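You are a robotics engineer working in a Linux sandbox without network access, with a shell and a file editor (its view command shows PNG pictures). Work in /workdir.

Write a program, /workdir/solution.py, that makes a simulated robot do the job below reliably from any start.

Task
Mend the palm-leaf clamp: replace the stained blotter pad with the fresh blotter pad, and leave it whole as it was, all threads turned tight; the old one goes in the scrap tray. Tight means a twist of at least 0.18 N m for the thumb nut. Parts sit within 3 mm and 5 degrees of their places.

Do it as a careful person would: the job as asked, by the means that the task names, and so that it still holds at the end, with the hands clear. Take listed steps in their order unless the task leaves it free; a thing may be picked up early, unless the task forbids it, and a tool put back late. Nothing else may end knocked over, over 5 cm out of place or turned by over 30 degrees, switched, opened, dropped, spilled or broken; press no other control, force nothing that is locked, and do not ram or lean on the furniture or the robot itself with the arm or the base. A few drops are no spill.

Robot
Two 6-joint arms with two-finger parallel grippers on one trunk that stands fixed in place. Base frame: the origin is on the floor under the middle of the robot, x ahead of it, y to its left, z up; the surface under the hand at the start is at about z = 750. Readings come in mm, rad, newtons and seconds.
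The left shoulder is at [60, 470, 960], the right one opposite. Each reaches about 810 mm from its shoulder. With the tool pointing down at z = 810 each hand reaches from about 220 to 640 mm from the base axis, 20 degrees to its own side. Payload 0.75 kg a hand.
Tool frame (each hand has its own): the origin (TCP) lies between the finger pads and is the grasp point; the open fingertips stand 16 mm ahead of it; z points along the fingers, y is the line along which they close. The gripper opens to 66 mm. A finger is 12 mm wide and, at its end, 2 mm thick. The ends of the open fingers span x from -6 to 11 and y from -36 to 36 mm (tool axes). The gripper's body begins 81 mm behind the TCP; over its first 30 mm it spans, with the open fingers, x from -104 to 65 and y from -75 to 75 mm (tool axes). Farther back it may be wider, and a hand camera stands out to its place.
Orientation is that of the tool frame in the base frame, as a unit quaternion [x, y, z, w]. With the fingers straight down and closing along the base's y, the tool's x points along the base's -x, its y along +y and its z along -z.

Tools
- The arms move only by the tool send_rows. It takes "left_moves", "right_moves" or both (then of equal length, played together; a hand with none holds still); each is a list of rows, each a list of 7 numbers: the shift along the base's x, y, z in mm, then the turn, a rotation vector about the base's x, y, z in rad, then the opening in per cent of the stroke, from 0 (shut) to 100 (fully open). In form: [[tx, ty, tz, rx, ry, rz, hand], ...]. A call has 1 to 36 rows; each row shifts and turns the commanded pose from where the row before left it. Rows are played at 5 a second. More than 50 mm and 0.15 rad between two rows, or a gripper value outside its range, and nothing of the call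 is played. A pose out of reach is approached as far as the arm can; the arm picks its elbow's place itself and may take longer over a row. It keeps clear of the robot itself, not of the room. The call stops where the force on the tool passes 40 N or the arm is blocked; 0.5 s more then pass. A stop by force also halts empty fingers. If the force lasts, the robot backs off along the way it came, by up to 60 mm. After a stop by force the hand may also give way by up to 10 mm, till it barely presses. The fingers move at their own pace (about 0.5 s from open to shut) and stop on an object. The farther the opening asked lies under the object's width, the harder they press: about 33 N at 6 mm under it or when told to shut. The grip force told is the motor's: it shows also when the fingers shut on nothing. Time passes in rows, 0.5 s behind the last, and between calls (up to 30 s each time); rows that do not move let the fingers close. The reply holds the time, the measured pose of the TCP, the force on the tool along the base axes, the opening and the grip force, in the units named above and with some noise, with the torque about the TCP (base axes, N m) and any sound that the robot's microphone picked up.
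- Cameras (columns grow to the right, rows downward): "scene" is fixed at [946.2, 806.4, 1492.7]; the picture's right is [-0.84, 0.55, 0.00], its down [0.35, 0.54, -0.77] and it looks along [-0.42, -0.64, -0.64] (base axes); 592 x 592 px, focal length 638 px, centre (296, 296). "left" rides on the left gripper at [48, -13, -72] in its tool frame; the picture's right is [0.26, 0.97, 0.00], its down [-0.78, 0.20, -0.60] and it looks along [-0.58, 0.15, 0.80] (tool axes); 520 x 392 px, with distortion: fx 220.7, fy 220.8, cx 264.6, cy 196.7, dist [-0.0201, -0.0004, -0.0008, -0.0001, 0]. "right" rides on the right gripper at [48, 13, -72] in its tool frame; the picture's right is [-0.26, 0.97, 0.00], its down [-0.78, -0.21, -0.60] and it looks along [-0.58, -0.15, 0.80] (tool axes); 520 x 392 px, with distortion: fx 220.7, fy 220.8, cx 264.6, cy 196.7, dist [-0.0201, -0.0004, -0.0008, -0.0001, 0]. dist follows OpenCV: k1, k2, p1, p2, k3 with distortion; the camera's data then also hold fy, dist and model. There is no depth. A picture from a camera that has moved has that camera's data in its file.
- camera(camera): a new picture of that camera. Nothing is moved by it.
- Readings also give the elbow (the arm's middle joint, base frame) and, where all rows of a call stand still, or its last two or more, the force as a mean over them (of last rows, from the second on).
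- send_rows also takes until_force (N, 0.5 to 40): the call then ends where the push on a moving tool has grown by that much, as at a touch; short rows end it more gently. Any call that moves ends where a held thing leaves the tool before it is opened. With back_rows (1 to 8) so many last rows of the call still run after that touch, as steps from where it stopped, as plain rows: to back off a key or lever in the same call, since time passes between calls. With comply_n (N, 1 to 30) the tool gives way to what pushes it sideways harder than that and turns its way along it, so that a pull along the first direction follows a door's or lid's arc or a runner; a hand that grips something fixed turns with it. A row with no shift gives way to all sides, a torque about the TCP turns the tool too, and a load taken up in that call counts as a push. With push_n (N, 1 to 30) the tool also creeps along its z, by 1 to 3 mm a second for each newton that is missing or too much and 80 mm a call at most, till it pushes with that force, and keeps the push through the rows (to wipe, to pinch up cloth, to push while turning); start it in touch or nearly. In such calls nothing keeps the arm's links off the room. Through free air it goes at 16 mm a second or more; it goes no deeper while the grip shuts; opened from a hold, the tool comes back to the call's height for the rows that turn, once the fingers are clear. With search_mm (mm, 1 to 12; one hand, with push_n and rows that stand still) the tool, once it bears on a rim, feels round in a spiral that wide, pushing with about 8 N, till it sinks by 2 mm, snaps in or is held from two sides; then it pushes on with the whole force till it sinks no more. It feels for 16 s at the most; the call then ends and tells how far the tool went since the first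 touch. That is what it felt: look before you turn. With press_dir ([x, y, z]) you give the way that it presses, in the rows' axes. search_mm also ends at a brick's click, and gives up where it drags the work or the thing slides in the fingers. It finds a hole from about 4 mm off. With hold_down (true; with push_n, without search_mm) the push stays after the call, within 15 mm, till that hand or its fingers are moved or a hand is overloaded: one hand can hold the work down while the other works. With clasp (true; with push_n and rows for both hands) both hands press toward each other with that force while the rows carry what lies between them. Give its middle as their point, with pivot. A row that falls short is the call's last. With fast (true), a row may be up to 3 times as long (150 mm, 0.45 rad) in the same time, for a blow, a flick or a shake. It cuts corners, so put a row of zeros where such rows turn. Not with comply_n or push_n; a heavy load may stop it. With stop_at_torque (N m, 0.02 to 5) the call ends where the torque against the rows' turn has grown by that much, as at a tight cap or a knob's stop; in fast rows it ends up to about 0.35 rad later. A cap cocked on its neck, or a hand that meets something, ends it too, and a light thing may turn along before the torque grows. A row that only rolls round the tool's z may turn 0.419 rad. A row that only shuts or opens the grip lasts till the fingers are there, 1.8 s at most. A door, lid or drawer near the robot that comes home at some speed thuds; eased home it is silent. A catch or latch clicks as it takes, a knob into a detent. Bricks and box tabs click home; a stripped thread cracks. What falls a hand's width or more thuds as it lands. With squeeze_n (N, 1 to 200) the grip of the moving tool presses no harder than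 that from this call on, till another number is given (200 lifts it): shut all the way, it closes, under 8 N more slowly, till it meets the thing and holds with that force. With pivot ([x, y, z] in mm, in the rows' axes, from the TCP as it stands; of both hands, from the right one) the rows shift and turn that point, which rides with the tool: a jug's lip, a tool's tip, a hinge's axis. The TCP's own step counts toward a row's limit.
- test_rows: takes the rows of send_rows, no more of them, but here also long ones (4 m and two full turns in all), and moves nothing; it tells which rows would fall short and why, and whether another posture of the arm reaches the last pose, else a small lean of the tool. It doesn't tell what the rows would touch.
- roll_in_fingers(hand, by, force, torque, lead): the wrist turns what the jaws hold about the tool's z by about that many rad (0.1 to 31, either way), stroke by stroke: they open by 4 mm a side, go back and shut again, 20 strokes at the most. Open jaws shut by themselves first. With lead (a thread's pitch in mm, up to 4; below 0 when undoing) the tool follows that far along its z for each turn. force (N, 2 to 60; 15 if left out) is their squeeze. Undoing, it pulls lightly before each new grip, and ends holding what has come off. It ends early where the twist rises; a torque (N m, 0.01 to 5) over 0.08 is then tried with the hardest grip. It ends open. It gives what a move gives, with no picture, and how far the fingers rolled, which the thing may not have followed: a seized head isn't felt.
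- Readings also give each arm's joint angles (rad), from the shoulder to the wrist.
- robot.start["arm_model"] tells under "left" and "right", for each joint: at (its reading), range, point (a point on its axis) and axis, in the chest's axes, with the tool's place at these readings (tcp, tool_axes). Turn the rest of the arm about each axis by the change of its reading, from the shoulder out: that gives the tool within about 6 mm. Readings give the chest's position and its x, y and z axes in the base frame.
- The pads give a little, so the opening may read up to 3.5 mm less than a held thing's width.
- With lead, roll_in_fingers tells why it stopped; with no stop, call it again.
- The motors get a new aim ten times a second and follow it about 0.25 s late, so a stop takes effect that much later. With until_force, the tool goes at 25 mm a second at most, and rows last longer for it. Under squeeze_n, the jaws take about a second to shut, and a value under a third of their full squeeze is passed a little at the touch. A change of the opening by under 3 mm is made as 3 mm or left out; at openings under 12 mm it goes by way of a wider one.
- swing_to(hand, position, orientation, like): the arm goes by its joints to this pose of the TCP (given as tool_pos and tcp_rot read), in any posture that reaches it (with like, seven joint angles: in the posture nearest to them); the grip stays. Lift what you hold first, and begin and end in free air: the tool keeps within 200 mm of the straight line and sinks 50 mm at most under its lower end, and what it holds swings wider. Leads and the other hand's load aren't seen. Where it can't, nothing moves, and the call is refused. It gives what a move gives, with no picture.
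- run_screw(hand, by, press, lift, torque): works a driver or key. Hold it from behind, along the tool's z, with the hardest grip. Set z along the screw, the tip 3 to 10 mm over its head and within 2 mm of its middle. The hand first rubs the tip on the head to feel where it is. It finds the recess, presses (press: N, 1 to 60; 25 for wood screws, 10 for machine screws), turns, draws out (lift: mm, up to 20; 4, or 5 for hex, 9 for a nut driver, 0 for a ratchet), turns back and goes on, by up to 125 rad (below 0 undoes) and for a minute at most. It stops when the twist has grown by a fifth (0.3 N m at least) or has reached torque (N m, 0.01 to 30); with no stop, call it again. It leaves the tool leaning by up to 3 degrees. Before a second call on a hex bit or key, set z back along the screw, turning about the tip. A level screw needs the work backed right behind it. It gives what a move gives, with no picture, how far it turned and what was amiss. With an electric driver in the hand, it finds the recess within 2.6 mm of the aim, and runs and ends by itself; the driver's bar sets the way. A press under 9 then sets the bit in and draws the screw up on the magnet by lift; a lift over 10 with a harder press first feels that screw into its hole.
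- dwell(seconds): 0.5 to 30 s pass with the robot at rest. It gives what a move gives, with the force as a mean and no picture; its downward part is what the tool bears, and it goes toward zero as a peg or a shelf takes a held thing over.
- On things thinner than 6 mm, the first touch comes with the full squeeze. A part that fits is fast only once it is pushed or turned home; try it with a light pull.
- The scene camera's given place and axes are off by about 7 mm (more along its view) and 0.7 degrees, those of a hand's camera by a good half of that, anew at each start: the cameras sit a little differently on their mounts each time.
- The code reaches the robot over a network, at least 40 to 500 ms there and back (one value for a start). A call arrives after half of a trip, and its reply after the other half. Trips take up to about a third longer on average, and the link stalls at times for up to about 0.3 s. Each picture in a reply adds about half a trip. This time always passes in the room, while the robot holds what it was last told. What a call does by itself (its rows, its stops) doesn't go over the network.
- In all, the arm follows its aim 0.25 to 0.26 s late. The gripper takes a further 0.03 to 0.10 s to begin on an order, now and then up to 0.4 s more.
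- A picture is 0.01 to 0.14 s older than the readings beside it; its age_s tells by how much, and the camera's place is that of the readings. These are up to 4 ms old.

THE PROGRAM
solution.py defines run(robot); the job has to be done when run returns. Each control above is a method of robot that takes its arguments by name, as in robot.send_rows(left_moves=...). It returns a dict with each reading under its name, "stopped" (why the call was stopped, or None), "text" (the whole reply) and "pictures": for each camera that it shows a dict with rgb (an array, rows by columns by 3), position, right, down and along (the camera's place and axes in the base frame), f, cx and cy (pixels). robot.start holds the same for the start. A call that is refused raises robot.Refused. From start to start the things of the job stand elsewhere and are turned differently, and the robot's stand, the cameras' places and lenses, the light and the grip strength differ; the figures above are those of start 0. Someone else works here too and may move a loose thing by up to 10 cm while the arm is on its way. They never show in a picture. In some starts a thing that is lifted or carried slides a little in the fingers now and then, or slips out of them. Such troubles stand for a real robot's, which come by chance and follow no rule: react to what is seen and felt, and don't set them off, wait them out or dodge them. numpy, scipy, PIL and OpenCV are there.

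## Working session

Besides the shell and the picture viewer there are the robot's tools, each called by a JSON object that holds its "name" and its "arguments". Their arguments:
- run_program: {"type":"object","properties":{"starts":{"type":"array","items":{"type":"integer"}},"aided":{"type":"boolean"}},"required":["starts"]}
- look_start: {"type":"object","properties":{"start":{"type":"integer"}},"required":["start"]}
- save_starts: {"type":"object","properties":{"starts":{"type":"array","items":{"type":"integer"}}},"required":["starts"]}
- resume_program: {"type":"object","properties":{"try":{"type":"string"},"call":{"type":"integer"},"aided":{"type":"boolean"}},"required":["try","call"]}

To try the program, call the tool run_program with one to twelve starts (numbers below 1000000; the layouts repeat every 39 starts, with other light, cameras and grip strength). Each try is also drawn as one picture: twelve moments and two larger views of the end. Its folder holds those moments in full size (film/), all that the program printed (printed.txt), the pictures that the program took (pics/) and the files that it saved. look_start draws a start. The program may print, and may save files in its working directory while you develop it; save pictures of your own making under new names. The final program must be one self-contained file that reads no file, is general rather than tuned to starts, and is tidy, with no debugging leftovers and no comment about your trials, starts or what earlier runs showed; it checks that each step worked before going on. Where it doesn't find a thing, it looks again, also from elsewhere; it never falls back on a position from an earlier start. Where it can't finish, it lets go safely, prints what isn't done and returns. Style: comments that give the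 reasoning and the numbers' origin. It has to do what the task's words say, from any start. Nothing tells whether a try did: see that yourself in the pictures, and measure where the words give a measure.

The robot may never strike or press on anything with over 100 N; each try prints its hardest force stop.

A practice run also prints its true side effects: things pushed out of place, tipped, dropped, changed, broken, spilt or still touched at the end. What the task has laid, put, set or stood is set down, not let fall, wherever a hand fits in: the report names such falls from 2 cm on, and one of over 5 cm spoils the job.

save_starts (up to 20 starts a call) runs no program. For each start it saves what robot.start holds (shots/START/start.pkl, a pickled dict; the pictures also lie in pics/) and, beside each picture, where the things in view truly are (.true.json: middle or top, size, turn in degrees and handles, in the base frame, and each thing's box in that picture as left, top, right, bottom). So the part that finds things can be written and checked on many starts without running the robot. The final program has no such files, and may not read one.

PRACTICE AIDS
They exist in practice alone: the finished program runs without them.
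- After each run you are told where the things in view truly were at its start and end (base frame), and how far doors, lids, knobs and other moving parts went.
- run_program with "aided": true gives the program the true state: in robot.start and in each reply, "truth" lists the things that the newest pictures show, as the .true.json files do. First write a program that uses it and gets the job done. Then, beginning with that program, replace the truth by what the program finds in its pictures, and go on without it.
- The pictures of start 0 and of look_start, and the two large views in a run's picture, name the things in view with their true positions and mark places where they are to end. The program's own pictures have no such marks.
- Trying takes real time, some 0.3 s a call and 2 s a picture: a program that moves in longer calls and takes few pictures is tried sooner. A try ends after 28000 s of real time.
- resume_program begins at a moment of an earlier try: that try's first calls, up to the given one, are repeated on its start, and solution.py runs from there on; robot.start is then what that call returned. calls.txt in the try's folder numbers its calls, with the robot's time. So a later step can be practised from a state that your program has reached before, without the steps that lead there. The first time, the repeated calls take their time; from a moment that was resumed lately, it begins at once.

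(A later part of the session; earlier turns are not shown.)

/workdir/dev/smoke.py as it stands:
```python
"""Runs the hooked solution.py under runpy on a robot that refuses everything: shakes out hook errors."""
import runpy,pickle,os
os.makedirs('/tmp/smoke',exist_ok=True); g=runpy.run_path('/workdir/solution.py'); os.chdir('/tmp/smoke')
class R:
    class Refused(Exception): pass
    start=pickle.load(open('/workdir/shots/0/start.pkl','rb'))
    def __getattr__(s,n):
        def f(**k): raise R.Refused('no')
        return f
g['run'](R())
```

```bash
cd /workdir && cat dev/p2_vis.py
```

```text
# ---------------------------------------------------------------- shapes

class Shape:
    """Points along a thing's edges with their directions, and the boxes that can hide them.
    The origin is the middle of the underside, and x runs along the thing."""

    def __init__(self, tolerance=1.0):
        self.lines, self.boxes, self.drums = [], [], []
        self.tolerance = tolerance      # pixels by which an edge may miss and still count as met

    def line(self, a, b, weight=1.0, spacing=4.0):
        a, b = np.array(a, float), np.array(b, float)
        length = np.linalg.norm(b - a)
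        along = (b - a) / length
        steps = np.linspace(3, length - 3, max(2, int(length / spacing)))[:, None]    # corners are blurred
        self.lines.append((a + steps * along, np.tile(along, (len(steps), 1)), weight))

    def circle(self, centre, radius, count, weight=1.0, start=0.0, span=2 * np.pi):
        angle = start + (np.arange(count) + 0.5) * span / count
        cos, sin, zero = np.cos(angle), np.sin(angle), np.zeros(count)
        self.lines.append((centre + radius * np.c_[cos, sin, zero], np.c_[-sin, cos, zero], weight))

    def rectangle(self, length, width, z, weight=1.0):
        corners = np.array([(-1, -1), (1, -1), (1, 1), (-1, 1), (-1, -1)]) * (length / 2, width / 2)
        for k in range(4):
            self.line((*corners[k], z), (*corners[k + 1], z), weight, 2.5 if k % 2 else 5.0)

    def box(self, length, width, low, high, x=0.0):
        self.boxes.append((np.array([x - length / 2, -width / 2, low]), np.array([x + length / 2, width / 2, high])))

    def drum(self, radius, low, high, eye):
        """A cylinder round the z axis: its rims, and its two sides as the eye sees them."""
        for z in (low, high):
            self.circle((0, 0, z), radius, int(3.5 * radius))
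        distance = np.hypot(*eye[:2])
        for angle in np.array([-1, 1]) * np.arccos(radius / distance) if distance > radius else []:
            side = rot(angle * UP) @ (eye * (1, 1, 0)) * radius / distance
            self.line(side + (low - 2) * UP, side + (high + 2) * UP, spacing=2.5)
        self.drums.append((radius, low, high))

    def seen_from(self, eye):
        """Points, directions, weights and line numbers of what the boxes and drums don't hide."""
        points, along = (np.vstack([line[k] for line in self.lines]) for k in (0, 1))
        number = np.concatenate([[k] * len(line[0]) for k, line in enumerate(self.lines)])
        weight = np.array([line[2] for line in self.lines])[number]
        ray = eye - points
        ray[np.abs(ray) < 1e-9] = 1e-9
        seen = np.ones(len(points), bool)
        for low, high in self.boxes:
            a, b = (low + 0.05 - points) / ray, (high - 0.05 - points) / ray
            enter, leave = np.minimum(a, b).max(1), np.maximum(a, b).min(1)
            seen &= (leave <= np.maximum(enter, 0)) | (enter >= 1)
        for radius, low, high in self.drums:
            enter, leave = np.sort((np.array([[low + 0.05], [high - 0.05]]) - points[:, 2]) / ray[:, 2], 0)
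            nearest = np.clip(-(points * ray)[:, :2].sum(1) / (ray ** 2)[:, :2].sum(1), np.maximum(enter, 0), leave)
            seen &= (leave <= 0) | (np.hypot(*(points + nearest[:, None] * ray)[:, :2].T) > radius - 0.1)
        return points[seen], along[seen], weight[seen], number[seen]


class Thing:
    """A box-shaped thing that is told from the others by its colour."""

    def __init__(self, name, colour, length, width, height):
        self.name, self.colour = name, colour
        self.length, self.width, self.height = length, width, height
        self.pose = None        # where it was last seen
        self.rest = TABLE       # the height of what it lies on
        self.askew = False      # it has fallen, and may lie at any height and tilt
        self.twin = None        # another thing that looks the same

    def face(self):
        """Colour, length, width, foot and top of the part that it is found by."""
        return self.colour, self.length, self.width, 0.0, self.height

    def outline(self, eye):
        """The border of that part's colour, anticlockwise: a side that faces the eye ends at its foot."""
        _, length, width, foot, top = self.face()
        shape = Shape(2.0)
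        corners = np.array([(-1, -1), (1, -1), (1, 1), (-1, 1), (-1, -1)]) * (length / 2, width / 2)
        for a, b in zip(corners, corners[1:]):
            middle = (a + b) / 2
            z = foot if (eye[:2] - middle) @ middle > 0 else top
            shape.line((*a, z), (*b, z), spacing=3.0 if a[0] == b[0] else 6.0)
        return shape

    def shape(self, eye):
        shape = Shape()
        shape.rectangle(self.length, self.width, self.height)
        shape.rectangle(self.length, self.width, 0.0, 0.3)     # the foot is soft with shadow
        shape.box(self.length, self.width, 0.0, self.height)
        return shape

    def narrowest(self):
        """The least width by which the fingers may get it."""
        return self.width

    def corners(self):
        return np.array([(x * self.length / 2, y * self.width / 2, z * self.height)
                         for x in (-1, 1) for y in (-1, 1) for z in (0, 1)])

    def hull(self):
        """Points all along its long edges, which the lens bends."""
        return np.linspace(*self.corners().reshape(2, 4, 3), 30).reshape(-1, 3)

    def middle(self):
        return apply(self.pose, (0, 0, self.height / 2))

    def meets(self, points):
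        """For each point, whether it comes within 2 mm of the thing."""
        local = apply(inverse(self.pose), points)
        return np.any([np.all((local > low - 2) & (local < high + 2), 1) for low, high in self.shape(UP).boxes], 0)


class Tray(Thing):
    def meets(self, points):
        over_floor = np.all(np.abs(apply(inverse(self.pose), points)[:, :2]) < np.divide(TRAY[:2], 2) - 6, 1)
        return super().meets(points) & ~over_floor


class Plate(Thing):
    def __init__(self, name, colour, width, height):
        super().__init__(name, colour, LENGTH, width, height)

    def shape(self, eye):
        shape = super().shape(eye)
        for x in (-POST_AT, POST_AT):
            shape.circle((x, 0, self.height), HOLE_RADIUS, 12)
        return shape

    def attitudes(self):
        """It may lean on something with either long edge."""
        return [pose(rot([roll, 0, 0])) for roll in (0.0, 0.6, -0.6, 1.2, -1.2)]


class Nut(Thing):
    def __init__(self, name, post):
        super().__init__(name, "yellow", 2 * NUT_RADIUS, 2 * NUT_RADIUS, NUT_HEIGHT)
        self.post = post        # where its post stands along the clamp
        self.turns = 0.0        # how far it is undone

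    def face(self):
        """Upright, its top is an even yellow.  The rest mirrors, but is always poor in blue."""
        return ("brass", 24.0, 24.0, 0.0, 10.0) if self.askew else super().face()

    def outline(self, eye):
        shape = Shape(1.7)                                      # the rim is knurled
        if self.askew:      # the convex hull of its edges, as the eye sees them
            points = self.shape(eye).seen_from(eye)[0]
            rays = (points - eye) @ Rotation.align_vectors([eye - 10 * UP], [UP])[0].as_matrix()
            hull = points[cv2.convexHull((rays[:, :2] / rays[:, 2:]).astype("f4") * 1e3, returnPoints=False)[:, 0]]
            along = np.roll(hull, -1, 0) - hull
            shape.lines.append((hull + along / 2, along / np.linalg.norm(along, axis=1)[:, None], 1.0))
        else:
            shape.circle((0, 0, NUT_HEIGHT), NUT_RADIUS, 48)
        return shape

    def shape(self, eye):
        shape = Shape(0.6 + 110 / np.linalg.norm(eye) if self.askew else 1.7)
        shape.circle((0, 0, NUT_HEIGHT), BORE_RADIUS, 12)
        if self.askew:
            shape.circle((0, 0, 0), BORE_RADIUS + 0.4, 12)
            shape.drum(NUT_RADIUS, COLLAR_HEIGHT, NUT_HEIGHT, eye)
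            shape.drum(COLLAR_RADIUS, 0.0, COLLAR_HEIGHT, eye)
        else:
            shape.circle((0, 0, NUT_HEIGHT), NUT_RADIUS, 48)
        return shape

    def attitudes(self):
        """It comes to rest upright, on the edges of collar and disc, on its rim or upside down."""
        tilts = [np.zeros(3), np.array([np.pi, 0, 0])]
        tilts += [tilt * np.array([np.cos(a), np.sin(a), 0]) for tilt in (0.87, np.pi / 2) for a in np.arange(10) * np.pi / 5]
        return [pose(rot(tilt), 10 * UP) @ pose(p=-10 * UP) for tilt in tilts]

    def narrowest(self):
        return self.height if self.askew else self.width

    def meets(self, points):
        return np.linalg.norm(points - self.middle(), axis=1) < NUT_RADIUS + 3

    @staticmethod
    def foot(P):
        """The height of its lowest point, if it stands at P."""
        edges = np.array([(0, COLLAR_RADIUS), (COLLAR_HEIGHT, NUT_RADIUS), (NUT_HEIGHT, NUT_RADIUS)])
        return P[2, 3] + np.min(edges @ (P[2, 2], -np.hypot(*P[:2, 2])))


class Clamp(Thing):
    def __init__(self, plates, nuts):
        super().__init__("clamp", None, BED[0], BED[1], POST_TOP)
        self.plates, self.nuts = plates, nuts       # what is on it now, from the bed up

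    def top(self):
        return BED[2] + sum(plate.height for plate in self.plates)

    def at(self, along, across, height):
        return self.pose @ pose(p=(along, across, height))

    def nut_height(self, nut):
        return TABLE + self.top() + PITCH * np.clip(nut.turns, 0, THREAD_TURNS)

    def place_parts(self):
        """Give what is on the clamp the poses that follow from the clamp's own."""
        z = BED[2]
        for plate in self.plates:
            plate.pose, z = self.at(0, 0, z), z + plate.height
        for nut in self.nuts:
            nut.rest = self.nut_height(nut)
            nut.pose = self.at(nut.post, 0, nut.rest - TABLE)

    def corners(self):
        return super().corners() * (1, 1, 1 + NUT_HEIGHT / POST_TOP * bool(self.nuts))

    def face(self):
        plate = self.plates[-1]
        return plate.colour, LENGTH, plate.width, self.top() - plate.height, self.top()

    def shape(self, eye):
        # The plates have play on the posts, so the top one decides; its edges are the surest to be seen.
        shape = Shape()
        shape.rectangle(BED[0], BED[1], BED[2], 0.3)
        shape.rectangle(BED[0], BED[1], 0.0, 0.15)
        shape.box(BED[0], BED[1], 0.0, BED[2])
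        z = BED[2]
        for plate in self.plates:
            if z == BED[2] or plate.width > self.plates[0].width:
                shape.rectangle(LENGTH, plate.width, z, 0.6 if plate is self.plates[-1] else 0.15)
            shape.rectangle(LENGTH, plate.width, z + plate.height, 1.0 if plate is self.plates[-1] else 0.15)
            shape.box(LENGTH, plate.width, z, z + plate.height)
            z += plate.height
        for nut in self.nuts:
            shape.box(nut.length, nut.width, z, z + NUT_HEIGHT + THREAD_TURNS * PITCH, nut.post)
        for x in self.bare_posts():
            shape.circle((x, 0, z), HOLE_RADIUS, 24)
            shape.box(1.7 * POST_RADIUS, 1.7 * POST_RADIUS, z, POST_TOP, x)
        return shape

    def bare_posts(self):
        return [x for x in (-POST_AT, POST_AT) if all(nut.post != x for nut in self.nuts)]

    def post_outline(self, x, eye):
        """Two lines across the view of the post, and the far side of its chamfer."""
        shape, across = Shape(), np.cross(UP, eye - (x, 0, 0))
        shape.circle((x, 0, POST_TOP - 0.6), POST_RADIUS, 12, start=np.arctan2(across[1], across[0]), span=np.pi)
        for side in POST_RADIUS * np.outer((-1, 1), across / np.linalg.norm(across)):
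            shape.line(side + (x, 0, self.top() - 2), side + (x, 0, POST_TOP + 1), spacing=1.5)
        return shape


# ---------------------------------------------------------------- pictures

# Colours are told by the logarithms r = ln(R / G), b = ln(B / G) and v = mean ln(RGB), of
# which r and b barely change with the light.  Each limit lies between the colour's own
# values and those of the wooden table (r = 0.21, b = -0.18, v = 4.8).
COLOURS = {
    "red": lambda r, b, v: ramp(r + b, 0.1, 0.3) * ramp(r, 0.1, 0.2),
    "white": lambda r, b, v: ramp(b - r, -0.22, -0.1) * ramp(b - r, 0.35, 0.2) * ramp(v, 4.5, 4.9),
    "blue": lambda r, b, v: ramp(b - r, 0.15, 0.35) * ramp(v, 3.4, 3.8),
    "yellow": lambda r, b, v: ramp(r + b, -0.12, -0.24) * ramp(r - b, 0.12, 0.22) * ramp(v, 3.2, 3.5),
    "brass": lambda r, b, v: ramp(b, -0.35, -0.55),
    "green": lambda r, b, v: ramp(r + b, -0.04, -0.09) * ramp(np.abs(r - b), 0.3, 0.2) * ramp(v, 3.4, 3.8),
    "wood": lambda r, b, v: ramp(r - b, 0.14, 0.24) * ramp(np.abs(r + b), 0.25, 0.15) * ramp(v, 3.7, 4.0),
}

# One finger in the tool frame, with x counted from the axis that the hand turns about and y from
# its inner face: the three edges that the hand's camera sees (tip, back and outer) and the
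# corners of all that it hides.
FINGER_EDGES = [((6.4, 0, TIP), (-0.2, 0, TIP), 8),
                ((-2.5, 0.33, 13.3), (-23.2, 5.94, -43.3), 20),
                ((8.86, 3.43, 13.8), (15.82, 18.16, -20.7), 20)]
FINGER_HULL = np.array([(8.3, 0, TIP), (-1.3, 0, TIP), (-25.6, 6.6, -50), (-41, 10, -70), (-41, 60, -70),
                        (24, 60, -40), (21, 22, -22), (17.7, 22.1, -25), (8.3, 2.2, TIP)])


class View:
    """One picture of a hand's camera.  Points are given in the camera's frame."""

    def __init__(self, picture, joints, gap):
        self.joints, self.gap = joints, gap
        self.rgb = picture["rgb"].astype("f4")
        self.focus = np.array([picture["f"], picture.get("fy", picture["f"])])
        self.centre = np.array([picture["cx"], picture["cy"]])
        self.lens = picture.get("dist", np.zeros(5))
        log = np.log(cv2.GaussianBlur(self.rgb, (0, 0), 0.8) + 10)
        self.logs = log[..., 0] - log[..., 1], log[..., 2] - log[..., 1], log.mean(2)
        self.clear = np.pad(np.ones(np.subtract(log.shape[:2], 6), "u1"), 3)

    def colour(self, name):
        return COLOURS[name](*self.logs).astype("f4")

    def project(self, points):
        x, y = np.moveaxis(points[..., :2] / np.maximum(points[..., 2:], 1e-3), -1, 0)
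        k1, k2, p1, p2, _ = self.lens
        r2 = np.minimum(x * x + y * y, 4)       # the lens model folds back far outside the picture
        gain = 1 + k1 * r2 + k2 * r2 * r2
        bent = np.stack([x * gain + 2 * p1 * x * y + p2 * (r2 + 2 * x * x),
                         y * gain + 2 * p2 * x * y + p1 * (r2 + 2 * y * y)], -1)
        return np.clip(bent * self.focus + self.centre, -3000, 3000)

    def cover(self, points):
        """Leave out the part of the picture that these points span."""
        if np.any(points[:, 2] > 2):
            hull = cv2.convexHull(self.project(points[points[:, 2] > 2]).round().astype("i4"))
            cv2.fillConvexPoly(self.clear, hull, 0)
            cv2.polylines(self.clear, [hull], True, 0, 7)

    def sample(self, image, pixels, how=cv2.INTER_LINEAR):
        if not pixels.size:
            return np.zeros(pixels.shape[:-1] + image.shape[2:])
        grid = pixels.reshape(len(pixels), -1, 2).astype("f4")
        values = cv2.remap(image, grid, None, how, borderMode=cv2.BORDER_REPLICATE)
        return values.reshape(pixels.shape[:-1] + image.shape[2:])

    def shows(self, points):
        return (points[..., 2] > 15) & (self.sample(self.clear, self.project(points), cv2.INTER_NEAREST) > 0)

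    def from_above(self, colour, camera, xs, ys, z):
        """A map of the level plane at z: +1 where it has the colour, -1 where not, 0 where unseen."""
        x, y = np.meshgrid(xs, ys)
        points = apply(inverse(camera), np.dstack([x, y, np.full_like(x, z)]))
        return (2 * self.sample(self.colour(colour), self.project(points)) - 1) * self.shows(points)

    def edges(self, image, pixels, normals, reach, falling):
        """Offset along each normal, to a fraction of a pixel, and strength of the best edge near by."""
        steps = np.arange(-reach - 1.5, reach + 1.51, 0.5)
        sideways = np.array([-1, 0, 1.0])[:, None] * (normals[:, ::-1] * (-1, 1))[:, None, None]
        grid = pixels[:, None, None] + steps[:, None, None] * normals[:, None, None] + sideways
        profile = self.sample(image, grid, cv2.INTER_CUBIC).mean(2)
        slope = (profile[:, :-4] - profile[:, 4:]) / 2
        slope = np.maximum(slope, 0) if falling else np.linalg.norm(slope, axis=2)
        before, here, after, steps = slope[:, :-2], slope[:, 1:-1], slope[:, 2:], steps[3:-3]
        peaks = here * ((here >= before) & (here >= after))
        best = np.argmax(peaks * (1 - 0.5 * (steps / reach) ** 2), 1)
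        rows = np.arange(len(best))
        a, b, c = before[rows, best], here[rows, best], after[rows, best]
        return steps[best] + 0.25 * np.clip((a - c) / np.minimum(a - 2 * b + c, -1e-6), -1, 1), peaks[rows, best]


def fit(view, shape_from, place, x, prior, image, reaches, falling=False):
    """Move the numbers x until the shape, put into the camera's frame by place(x), lies on the
    picture's edges.  The last six of x are the shape's own, and prior is the inverse covariance
    of x about zero.  With falling, only edges count where the image drops toward the outside.
    Gives x, its inverse covariance, and the shares of the shape's main lines that met an edge:
    of those that tell where it lies lengthwise, and of those that tell it crosswise."""
    for reach in reaches:
        T = place(x)
        eye = inverse(T)[:3, 3]
        shape = shape_from(eye)
        points, along, weight, number = shape.seen_from(eye)
        seen = view.shows(apply(T, points))
        if np.sum(weight[seen] >= 1) < 15:
            return x, prior, np.zeros(2)
        points, along, weight, number = points[seen], along[seen], weight[seen], number[seen]
        pixels = view.project(apply(T, points))
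        tangents = view.project(apply(T, points + 0.1 * along)) - pixels
        normals = tangents[:, ::-1] * (-1, 1) / (np.linalg.norm(tangents, axis=1)[:, None] + 1e-12)
        # Two lines under 3 pixels apart blur into each other.
        blurred = (np.abs(pixels[:, None] - pixels).sum(2) + 1e3 * (number[:, None] == number)).min(1) < 3
        main, weight = weight >= 1, weight * np.where(blurred, 0.1, 1.0)
        offset, strength = view.edges(image, pixels, normals, reach, falling)
        sharp = np.clip(strength / (0.2 if falling else 12.0), 0, 1) ** 2
        found = pixels + offset[:, None] * normals

        def misses(x):
            return ((view.project(apply(place(x), points)) - found) * normals).sum(1)

        miss = misses(x)
        J = np.array([(misses(x + 1e-5 * unit) - miss) / 1e-5 for unit in np.eye(len(x))]).T
        for scale in (0.6, 0.4, 0.3, 0.25):     # stray edges are weighed down step by step
            w = weight * sharp / (1 + (miss / (scale * reach)) ** 2) ** 2
            information = J.T @ (J * w[:, None]) + prior
            step = -np.linalg.solve(information, J.T @ (w * miss) + prior @ x)
            x, miss = x + step, miss + J @ step
    say = np.abs(J[:, -6:-4]) * (main * weight)[:, None]
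    met = (np.abs(miss) < shape.tolerance + 1.5 * blurred) & (sharp > 0.1)
    return x, information, met @ say / (say.sum(0) + 0.05)


def match(view, thing, place, x, prior, expected=None):
    """Fit first to the border of the thing's colour, which can't be mistaken from far off, then
    to all its edges, which are exact but lie close together.  A long thing's far end hardly tells
    where it lies lengthwise, and the near hole draws the fit in from 2 mm only, so several starts
    are tried, also round the expected x.  Gives x, its inverse covariance and a score up to 1."""
    name, length, width, _, top = thing.face()
    colour = cv2.GaussianBlur(view.colour(name), (0, 0), 0.7)
    x = fit(view, thing.outline, place, x, prior / 4, colour, (24, 12, 6, 4), True)[0]
    lengthwise, starts, fits = np.eye(len(x))[-6], [x], []
    if expected is not None:
        starts += [expected, x + (expected - x) * lengthwise]
    for shift in [0] if isinstance(thing, Nut) else [0, -3, 3, -6, 6, -10, 10]:
        for start in starts:
            fits.append(fit(view, thing.shape, place, start + shift * lengthwise, prior, view.rgb, (4, 3, 2, 2)))
        if max(shares.min() for *_, shares in fits) > 0.9:
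            break
    x, information, shares = max(fits, key=lambda f: f[2].mean() - f[0] @ prior @ f[0] / 400)
    # All plates have the same edges; only the colour tells which one it is.
    face = apply(place(x), [(a * length, b * width, top) for a in np.linspace(-0.35, 0.35, 15) for b in (-0.3, 0, 0.3)])
    hues = np.r_[view.sample(colour, view.project(face))[view.shows(face)], 0.5]
    return x, information, min(shares.mean(), 0.4 + hues.mean())


def contrast(view, image, T, shape, offsets):
    """For each offset, the contrast along the shape's lines; as a root, so that a faint edge
    all along outweighs a glint."""
    points, along, _, _ = shape.seen_from(inverse(T)[:3, 3])
    if view.shows(apply(T, points)).mean() < 0.7:
        return -np.linalg.norm(offsets, axis=1)
    tangents = view.project(apply(T, points + 0.1 * along)) - view.project(apply(T, points))
    normals = tangents[:, ::-1] * (-1, 1) / np.linalg.norm(tangents, axis=1)[:, None]
    pixels = view.project(apply(T, points + offsets[:, None]))
    step = np.atleast_3d(view.sample(image, pixels + normals) - view.sample(image, pixels - normals))
    return np.sqrt(np.linalg.norm(step, axis=2)).mean(1)


def on_posts(view, camera, clamp):
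    """The clamp's pose, moved so that its posts lie where the picture shows them: the plates,
    which give most of its edges, have 1.3 mm of play.  The far post only tells the turn."""
    T = inverse(camera) @ clamp.pose
    eye = inverse(T)[:3, 3]
    x, *others = sorted(clamp.bare_posts(), key=lambda x: abs(x - eye[0]))
    steps = np.linspace(-3, 3, 61)
    grid = np.array([(dx, dy, 0) for dx in steps for dy in steps])
    if np.hypot(eye[0] - x, eye[1]) < 0.3 * (eye[2] - POST_TOP):
        # End on, it shows the two rims of its chamfer; an even grey within tells them from the hole's rim.
        rims = Shape()
        rims.circle((x, 0, POST_TOP), POST_FLAT, 20)
        rims.circle((x, 0, POST_TOP - 1), POST_RADIUS + 0.2, 20)
        within = grid[np.linalg.norm(grid, axis=1) < 0.7 * POST_FLAT][::17] + (x, 0, POST_TOP)
        uneven = view.sample(view.rgb, view.project(apply(T, within + grid[:, None]))).std(1)
        score = contrast(view, view.rgb, T, rims, grid) - np.sqrt(np.linalg.norm(uneven, axis=1))
    else:       # aslant it glints, and only its want of colour gives a clean outline
        score = contrast(view, np.minimum(view.logs[0], 0.6), T, clamp.post_outline(x, eye), grid)
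    near, turn = grid[score.argmax()], 0.0
    if others and POST_TOP - clamp.top() > 10:
        line = np.outer(steps, (0, 1, 0)) + (near[0], 0, 0)
        far = line[contrast(view, view.rgb, T, clamp.post_outline(others[0], eye), line).argmax()]
        turn = (far[1] - near[1]) / (others[0] - x)
    return clamp.pose @ flat(x + near[0], near[1], 0, turn) @ pose(p=(-x, 0, 0))


def candidates(view, camera, thing, rest, around, radius, yaws):
    """Scores and poses of the three likeliest patches of the thing's colour and size within the radius."""
    colour, length, width, _, top = thing.face()
    cell = 1.0 if length < 50 else 2.0
    half = int((length / 2 + 14) / cell)
    steps = cell * np.arange(-half - int(radius / cell), half + int(radius / cell) + 1)
    seen = view.from_above(colour, camera, around[0] + steps, around[1] + steps, rest + top).astype("f4")
    x, y = np.meshgrid(*[cell * np.arange(-half, half + 1)] * 2)
    inner = steps[half:-half]
    scores = []
    for yaw in yaws:
        along, across = x * np.cos(yaw) + y * np.sin(yaw), y * np.cos(yaw) - x * np.sin(yaw)
        beyond = np.maximum(np.abs(along) - length / 2, np.abs(across) - width / 2)
        if isinstance(thing, Nut):
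            beyond = np.hypot(x, y) - width / 2
        inside, border = beyond < 0, (beyond > 2) & (beyond < 10)
        # A perfect patch scores 1.6; a wide sheet of the same colour only 0.4.
        pattern = (inside / inside.sum() - 0.6 * border / border.sum()).astype("f4")
        scores.append(cv2.matchTemplate(seen, pattern, cv2.TM_CCORR))
    score = np.max(scores, 0) - 0.05 * np.hypot(*np.meshgrid(inner, inner)) / radius
    patches = []
    for _ in range(3):
        row, column = np.unravel_index(score.argmax(), score.shape)
        if score[row, column] < 0.3:
            break
        yaw = yaws[np.argmax([layer[row, column] for layer in scores])]
        patches.append((score[row, column], flat(around[0] + inner[column], around[1] + inner[row], rest, yaw)))
        score[np.hypot(*np.meshgrid(inner - inner[column], inner - inner[row])) < 0.3 * length + 15] = 0
    return patches


def find_mount(views, nominal):
    """The camera's true pose in the tool frame, from where the fingers stand in its pictures.
    Nothing else is black in all of them."""
    view, grey = views[0], np.max([view.rgb.mean(2) for view in views], 0)
    points, normals = [], []
    for side in (-1, 1):
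        inside = view.project(apply(inverse(nominal), (2, side * (view.gap / 2 + 5), -10)))
        for a, b, count in FINGER_EDGES:
            points.append((np.linspace(a, b, count) + (0, view.gap / 2, 0)) * (1, side, 1))
            pixels = view.project(apply(inverse(nominal), points[-1]))
            across = np.gradient(pixels, axis=0)[:, ::-1] * (-1, 1)
            normals.append(across * (np.sign(((inside - pixels) * across).sum(1)) / np.linalg.norm(across, axis=1))[:, None])
    points, normals = np.vstack(points), np.vstack(normals)

    def mount(x):
        return pose(p=x[:3]) @ nominal @ pose(rot(x[3:]))

    # Of all shifts, begin with the one that has black 4 pixels inside the edges and light outside.
    shifts = np.stack(np.meshgrid(*[np.arange(-14, 15, 2.0)] * 3), -1).reshape(-1, 3)
    pixels, light = view.project(apply(inverse(nominal), points - shifts[:, None])), ramp(grey, 45, 90).astype("f4")
    score = (view.sample(light, pixels - 4 * normals) - view.sample(light, pixels + 4 * normals)).mean(1)
    x = np.r_[shifts[score.argmax()], np.zeros(3)]
    prior = np.diag(1 / np.repeat([3.5, 0.004], 3) ** 2)      # how far the mounts are said to be off
    for reach in (6, 3, 2.5):
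        pixels = view.project(apply(inverse(mount(x)), points))
        offset, strength = view.edges(grey, pixels, normals, reach, True)
        found = pixels + offset[:, None] * normals

        def misses(x):
            return ((view.project(apply(inverse(mount(x)), points)) - found) * normals).sum(1)

        for _ in range(4):
            miss = misses(x)
            J = np.array([(misses(x + 1e-5 * unit) - miss) / 1e-5 for unit in np.eye(6)]).T
            w = 8 * (strength > 5) / (1 + (6 * miss / reach) ** 2)
            x = x - np.linalg.solve(J.T @ (J * w[:, None]) + prior, J.T @ (w * miss) + prior @ x)
    if np.mean((np.abs(miss) < 1) & (strength > 5)) < 0.8:
        raise Mishap("the fingers aren't made out in the pictures")
    return mount(x)
```

```bash
cd /workdir && cat dev/hooks.py dev/chaos.py dev/build.sh dev/maps.py
```

```text
# ======== DEV HOOKS
import pickle as _pk, copy as _cp, time as _tm, os as _os, traceback as _tb
np.set_printoptions(precision=2,suppress=True,linewidth=250)
_LOG=[]; _LAG=[]; _S=dict(truth=None,n=0,match=[],job=None,pic=None,f=None,extra=0)
_bp=print
def _d(*a):
    if _S['f'] is None: _S['f']=open('dbg.txt','w')
    _bp(*a,file=_S['f'],flush=True)
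def print(*a):
    _d('!!!',f"#{_S['n']}",*a); _bp(f"#{_S['n']}",*[str(x)[:150] for x in a])
_NAMES={'clamp':'clamp bed','stained pad':'stained blotter pad','fresh pad':'fresh blotter pad','top pad':'blotter pad','pale bundle':'pale leaf bundle','board':'clamp board','scrap tray':'scrap tray','left nut':'thumb nut','right nut':'thumb nut'}
class _Rob:
    def __init__(s,r): s.r=r; s.start=r.start; s.Refused=r.Refused
    def __getattr__(s,n):
        def f(**k):
            d=getattr(s.r,n)(**k); _S['n']+=1
            if n=='camera':
                _S['truth']=d.get('truth'); p=dict(d['pictures'][k['camera']]); p['rgb']=cv2.imencode('.png',p['rgb'])[1]; _S['pic']=p
            else: _S['t']=d.get('t')
            if d.get('stopped'): _d('   STOP',_S['n'],d['stopped'][:200])
            for l in d.get('text','').split('\n'):
                if 'sound' in l or 'heard' in l: _d('   SOUND',_S['n'],l[:200])
            return d
        return f
def _true(thing,near=None):
    c=[t for t in _S['truth'] or [] if t['name']==_NAMES.get(thing.name) and 'centre' in t]
    if not c: return None
    if near is not None: c.sort(key=lambda t:np.linalg.norm(np.array(t['centre'])-near))
    return c[0]
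def _tt(thing,near):
    t=_true(thing,near); return '' if t is None else f"true {t['centre']} {t['yaw']} {t['tilt']}"
_match=match
def match(view,thing,place,x,prior,expected=None):
    r=_match(view,thing,place,x,prior,expected); _S['match'].append((round(float(r[2]),2),int(r[0]@prior@r[0]))); return r
_locate=Arm.locate
def locate(self,thing,radius=15.,turn=.12,still=False,view=None,around=None):
    view=view or self.view(); _S['match']=[]; st=_pk.dumps((self,thing)); t0=_tm.process_time()
    ok=_locate(self,thing,radius,turn,still,view,around)
    _LOG.append(dict(kind='locate',n=_S['n'],pic=_S['pic'],state=st,args=(radius,turn,still),around=around,ok=ok,truth=_S['truth'],gap=view.gap,joints=view.joints,pose=thing.pose))
    P=thing.pose
    _d(f"  #{_S['n']} see {self.name[0]} {thing.name}",'still' if still else '','askew' if thing.askew else '',_S['match'],'OK' if ok else 'FAIL',
      *([] if P is None else [P[:3,3].round(1),round(np.degrees(yaw_of(P)),1)]),_tt(thing,None if P is None else P[:3,3]),'err',np.degrees(self.error).round(2),f'{_tm.process_time()-t0:.1f}s')
    return ok
Arm.locate=locate
_check=Arm.check_hold
def check_hold(self):
    _S['match']=[]; st=_pk.dumps((self,self.held)); H=self.hold; ok=None
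    try:
        ok=_check(self); return ok
    finally:
        _LOG.append(dict(kind='hold',n=_S['n'],pic=_S['pic'],state=st,truth=_S['truth'],gap=self.gap(),joints=self.read_joints(),hold=self.hold))
        x=untwist(inverse(H)@self.hold); P=self.held_pose(); c=apply(P,(0,0,self.held.height/2))
        _d(f"  #{_S['n']} hold {self.held.name}",_S['match'],'OK' if ok else 'FAIL','gap',self.gap(),'moved',x[:3].round(1),np.degrees(x[3:]).round(1),'at',c.round(1),'tilt',np.degrees(P[:2,2]).round(1),_tt(self.held,c))
Arm.check_hold=check_hold
_fo=Arm.follow
def follow(self,path,noise=None,settle=False):
    j0=self.read_joints(); num=self.lag.numbers.copy(); d0=self.drag.copy()
    try: _fo(self,path,noise,settle)
    finally:
        _LAG.append(dict(n=_S['n'],arm=self.name,start=j0,path=np.array(path)-self.error,end=self.read_joints(),cmd=self.read_joints(self.command),noise=noise,settle=settle,drag=self.drag.copy(),drag0=d0,F=self.reply[self.name+'_ft_force'],
            num=num,lever=self.lever(path[-1]),held=self.held and self.held.name,adrift=self.adrift))
        T=self.forward(path[-1]); R=self.tool()
        _d(f"     #{_S['n']} {'down' if settle else 'move'}{'' if noise else '*'}",self.name[0],T[:3,3].round(0),'miss',(R[:3,3]-T[:3,3]).round(1),np.degrees(rotvec(R[:3,:3]@T[:3,:3].T)).round(1),'F',self.reply[self.name+'_ft_force'],'r',int(self.stretch(T)))
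Arm.follow=follow
_sw=Arm.sweep
def sweep(self,poses):
    _sw(self,poses); T=self.tool()
    _d(f"     #{_S['n']} sweep",(T[:3,3]-poses[-1][:3,3]).round(1),np.degrees(rotvec(T[:3,:3]@poses[-1][:3,:3].T)).round(1),'F',self.reply[self.name+'_ft_force'],'Mz',self.reply[self.name+'_moment'][2],'gap',self.gap())
Arm.sweep=sweep
_gr=Arm.grip
def grip(self,thing):
    b=self.tool()[:3,3]
    try: _gr(self,thing)
    finally: _d(f"     #{_S['n']} grip",thing.name,'gap',self.gap(),'force',self.reply[self.name+'_grip_force'],'moved',(self.tool()[:3,3]-b).round(1))
Arm.grip=grip
def _gs(self):
    d=dict(self.__dict__); d.pop('robot',None); d['reply']={k:v for k,v in d['reply'].items() if k not in('pictures','truth','text','arm_model')}; return d
Arm.__getstate__=_gs
Job.__getstate__=lambda s:{k:v for k,v in s.__dict__.items() if k not in('robot','mishaps')}
def _wrap(name):
    f=getattr(Job,name)
    def g(self,*a,**k):
        _d(f"#{_S['n']} t={_S.get('t')} {name}",[getattr(x,'name','') for x in a if hasattr(x,'name')])
        if name=='recover': _pk.dump((self,_S['n'],True),open(f"ck_{_S['n']}.pkl",'wb'))
        r=f(self,*a,**k)
        if name=='survey': cv2.imwrite('map.png',cv2.resize((255*self.blocked).astype('u1'),None,fx=4,fy=4,interpolation=0))
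        if name=='find_again': _d('   TRUTH',[(t['name'],t['centre'],t['yaw'],t['tilt']) for t in _S['truth'] or [] if 'centre' in t])
        return r
    g.__name__=name; setattr(Job,name,g)
for _n in 'pull_clear look_round stand_up survey search calibrate take_plate set_down sight_posts put_on_posts unscrew start_thread tighten take_nut recover find_again empty_hands give_up'.split():
    if hasattr(Job,_n): _wrap(_n)
_att=Job.attempt
def attempt(self,step,*things):
    _d(f"=== #{_S['n']} t={_S.get('t')} STEP",self.steps[0][0]); _pk.dump((self,_S['n'],False),open(f"ck_{_S['n']}.pkl",'wb')); _att(self,step,*things)
Job.attempt=attempt
_co=Job.comes_off
def comes_off(self,arm):
    b=arm.tool()[:3,3]; r=_co(self,arm); _d('     pull',r,(arm.tool()[:3,3]-b).round(1),'grip',arm.reply[arm.name+'_grip_force']); return r
Job.comes_off=comes_off
_op=on_posts
def on_posts(view,camera,clamp):
    P=_op(view,camera,clamp); _d('     posts',(untwist(inverse(clamp.pose)@P)[[0,1,5]]*[1,1,57.3]).round(2),P[:2,3].round(1),round(np.degrees(yaw_of(P)),2)); return P
_sl=Arm.slide
def slide(self,shift):
    b=self.tool()[:3,3]; _d('     slide',shift); _sl(self,shift); _d('     slid',self.tool()[:3,3]-b)
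Arm.slide=slide
_CK=None
def _run(robot,orig=run):
    if _CK is None: return orig(robot)
    import base64,zlib
    job,_S['n'],rec=_pk.loads(zlib.decompress(base64.b64decode(_CK)))
    job.robot=robot; job.mishaps=(Mishap,robot.Refused,ValueError)
    for a in job.arms: a.robot=robot
    _patch(job)
    if rec:
        step,*things=job.steps[0][1:]; first=[1]
        def again(*things):
            if first: first.pop(); raise Mishap('resumed')
            return step(*things)
        name=job.steps[0][0]; _att(job,again,*things) if _S.get('safe',0) else None
        if not _S.get('safe',0):
            try: _att(job,again,*things)
            except Failure as f: print('FAILURE',f); return job.give_up()
        job.steps.pop(0)
    job.work()
def _patch(job): pass
def run(robot):
    import sys,types
    m=types.ModuleType('sol'); m.__dict__.update(globals()); sys.modules['sol']=m
    for c in (Arm,Thing,Tray,Plate,Nut,Clamp,Job,View,Lag): c.__module__='sol'
    try: _run(_Rob(robot))
    except Exception:
        _d(_tb.format_exc()); _bp(_tb.format_exc()[-500:])
    finally: _pk.dump(_LOG,open('log.pkl','wb')); _pk.dump(_LAG,open('lag.pkl','wb')); _d('END',_S.get('t'),_tm.process_time()); _bp('END',_S.get('t'))
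Job.look_over=Job.finish

# ======== practice only: open the fingers in mid-carry, to see how things land and whether they are got back
_C=dict(trig=None,done=set(),rng=None,stop_after='put the stained pad into the scrap tray')
def _truth(rob,tag):
    for cam in ('scene',):
        t=rob.camera(camera=cam).get('truth') or []
    _d('   '+tag,[(x['name'],x['centre'],x['yaw'],x['tilt']) for x in t if 'centre' in x and 'book' not in x['name'] and x['name'] not in('leaflet','dark leaf bundle','scrap tray')])
_lift=Job.lift
def lift(self,arm,thing):
    if _C['rng'] is None: _C['rng']=np.random.default_rng(int(abs(self.arms[0].home[0,3])*1000)+_SEED)
    on=thing in self.clamp.plates or thing in self.clamp.nuts
    _C['trig']=None; _lift(self,arm,thing)
    if on and thing.name not in _C['done'] and _C['rng'].random()<_P[isinstance(thing,Nut)]:
        _C['trig']=_C['rng'].uniform(0,75); _C['done'].add(thing.name); _C['thing']=thing
Job.lift=lift
_SEED=0; _P=(1,1)
_ga=_Rob.__getattr__
def _ga2(s,n):
    f=_ga(s,n)
    if n!='send_rows': return f
    def g(**k):
        if _C['trig'] is None: return f(**k)
        key=[x for x in k if x.endswith('_moves')][0]; rows=k[key]
        for i,r in enumerate(rows):
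            d=np.hypot(*r[:2])
            if d>_C['trig'] and d>5:
                a=_C['trig']/d; _C['trig']=None
                new=rows[:i]+[[a*x for x in r[:6]]+[r[6]]]+[[.7*x for x in r[:6]]+[min(100,r[6]+45)],[0]*6+[min(100,r[6]+45)]]
                rep=dict(f(**{key:new})); rep['stopped']='CHAOS '+_C['thing'].name; _truth(s,'FELL '+_C['thing'].name); return rep
            _C['trig']-=d
        return f(**k)
    return g
_Rob.__getattr__=_ga2
_att2=Job.attempt
def attempt(self,step,*things):
    name=self.steps[0][0]
    try: _att2(self,step,*things)
    except Failure as f:
        print('STEP FAILED',name,f); _truth(self.robot,'LEFT')
        if self.active.held or self.blocked is None: raise
        self.lost=None
        for t in self.loose: t.askew=False
        if things and things[0] in self.clamp.plates+self.clamp.nuts: raise
    if name==_C['stop_after']: del self.steps[1:]
Job.attempt=attempt
#!/bin/bash
cd /workdir
cat dev/p1_geo.py dev/p2_vis.py dev/p3_arm.py dev/p4_job.py > dev/sol.py
if [ "$1" = final ]; then cp dev/sol.py solution.py; else cat dev/sol.py dev/hooks.py $1 > solution.py; fi
python -c "import ast;ast.parse(open('solution.py').read())"
import sys,glob,pickle; sys.path.insert(0,'/workdir/dev')
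import sol; from sol import *
from mont import mont
Job.look_over=Job.finish; ims=[]
for run in sorted(sum((glob.glob('/workdir/runs/'+a+'*') for a in sys.argv[1:]),[])):
    cks=sorted(glob.glob(run+'/ck_*.pkl'),key=lambda f:int(f.split('_')[-1][:-4]))
    if len(cks)<2: continue
    job=pickle.load(open(cks[1],'rb'))[0]
    if job.blocked is None: continue
    if getattr(job,'leaflet',None) is None:
        job.leaflet=cv2.morphologyEx(job.blocked*((GRID_Y[:,None]>job.clamp.pose[1,3]+160)&(np.cumsum(job.blocked==0,1)>8)),cv2.MORPH_OPEN,np.ones((7,7)))
    if job.blocked.shape[1]>len(GRID_X):
        b=cv2.erode(job.blocked,np.ones((1,5)),anchor=(0,0)); job.blocked=b[:,11:].astype('f4'); job.leaflet=job.leaflet[:,11:].astype('f4')*job.blocked
    for a in job.arms: a.ranges=np.array([[-3.05,3.05],[-1.815,1.22],[.035,3.1],[-3.05,3.05],[-1.83,2.2],[-3.05,3.05]])
    k=2; im=cv2.cvtColor(cv2.resize((255-100*job.blocked-80*job.leaflet).astype('u1'),None,fx=k,fy=k,interpolation=0),8)
    px=lambda p:(int((p[0]-GRID_X[0])/5*k+k/2),int((p[1]-GRID_Y[0])/5*k+k/2))
    def box(P,t,c):
        q=apply(P,t.corners())[[0,2,6,4]]; cv2.polylines(im,[np.array([px(p) for p in q])],True,c,1)
    for t in (job.clamp,job.tray,job.fresh): box(t.pose,t,(255,0,0))
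    out=[]; rel=lambda S:tuple(int(v) for v in S[:2,3]-job.clamp.pose[:2,3])
    try:
        job.lanes=[]; job.lanes=job.lane(job.passing_spot(job.stained)); job.lanes+=job.lane(job.pile_spot(job.stained))
        for i,nut in enumerate(job.nuts):
            for arm in job.arms:
                try: S=job.tipping_spot(arm,nut); cv2.circle(im,px(S[:2,3]),2+2*i,(255,0,255),1); out.append((arm.name[0],rel(S)))
                except (Mishap,Failure): out.append((arm.name[0],None))
            arm=job.nearest(nut.pose[:3,3]); S=job.nut_spot(arm,nut); box(S,nut,(0,160,200)); nut.pose=S; job.loose.append(nut); job.clamp.nuts.remove(nut); out.append(rel(S))
        S=job.pile_spot(job.fresh); box(S,job.fresh,(0,0,255)); b=job.clamp.plates[-1]; b.pose=S; job.loose.append(b); out.append(rel(S))
        S=job.passing_spot(job.stained); box(S,job.fresh,(0,160,0)); out.append(rel(S))
    except (Failure,AttributeError) as f: print(run,f)
    print(run[-11:],job.clamp.pose[:2,3].round(),out)
    im=im[::-1].copy(); cv2.putText(im,run.split('/')[-1][9:],(120,15),0,.5,(0,0,255),1); ims.append(im)
mont(ims,7,'/workdir/v/a.png',1.0)
```

```bash
cd /workdir && dev/build.sh && (time python dev/smoke.py) 2>&1 | tail -8; (time python dev/mock.py 0) 2>&1 | tail -12
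```

```text
#0 Giving up: 6 tries weren't enough.  Not done: find the clamp, the tray and the fresh pad; take the left nut off; take the right nut off; take the boar
#0 On the way out: no.
#0 On the way out: no.
END None

real	0m0.811s
user	0m0.749s
sys	0m0.121s
  put stained pad [240.3 -50.2 750. ]
  put stained pad [ 379.5 -275.6  754. ]
  put fresh pad [240.3 -49.9 750. ]
  put fresh pad [409.9  65.5 788. ]
  put pale bundle [409.9  65.4 798. ]
  put top pad [410.   65.4 811. ]
  put board [409.8  65.3 821. ]
646 1238 811 {'left nut': np.float64(-0.28263119712811263), 'right nut': np.float64(-0.30047875260255286)} {'clamp': array([410.,  65., 750.]), 'fresh pad': array([409.9,  65.5, 788. ]), 'scrap tray': array([ 380., -275.,  750.]), 'stained pad': array([ 379.5, -275.6,  754. ]), 'pale bundle': array([409.9,  65.4, 798. ]), 'top pad': array([410. ,  65.4, 811. ]), 'board': array([409.8,  65.3, 821. ]), 'left nut': array([409. , 129.4, 837. ]), 'right nut': array([408.9,  -0.5, 837. ])}

real	0m10.005s
user	0m10.122s
sys	0m0.036s
```

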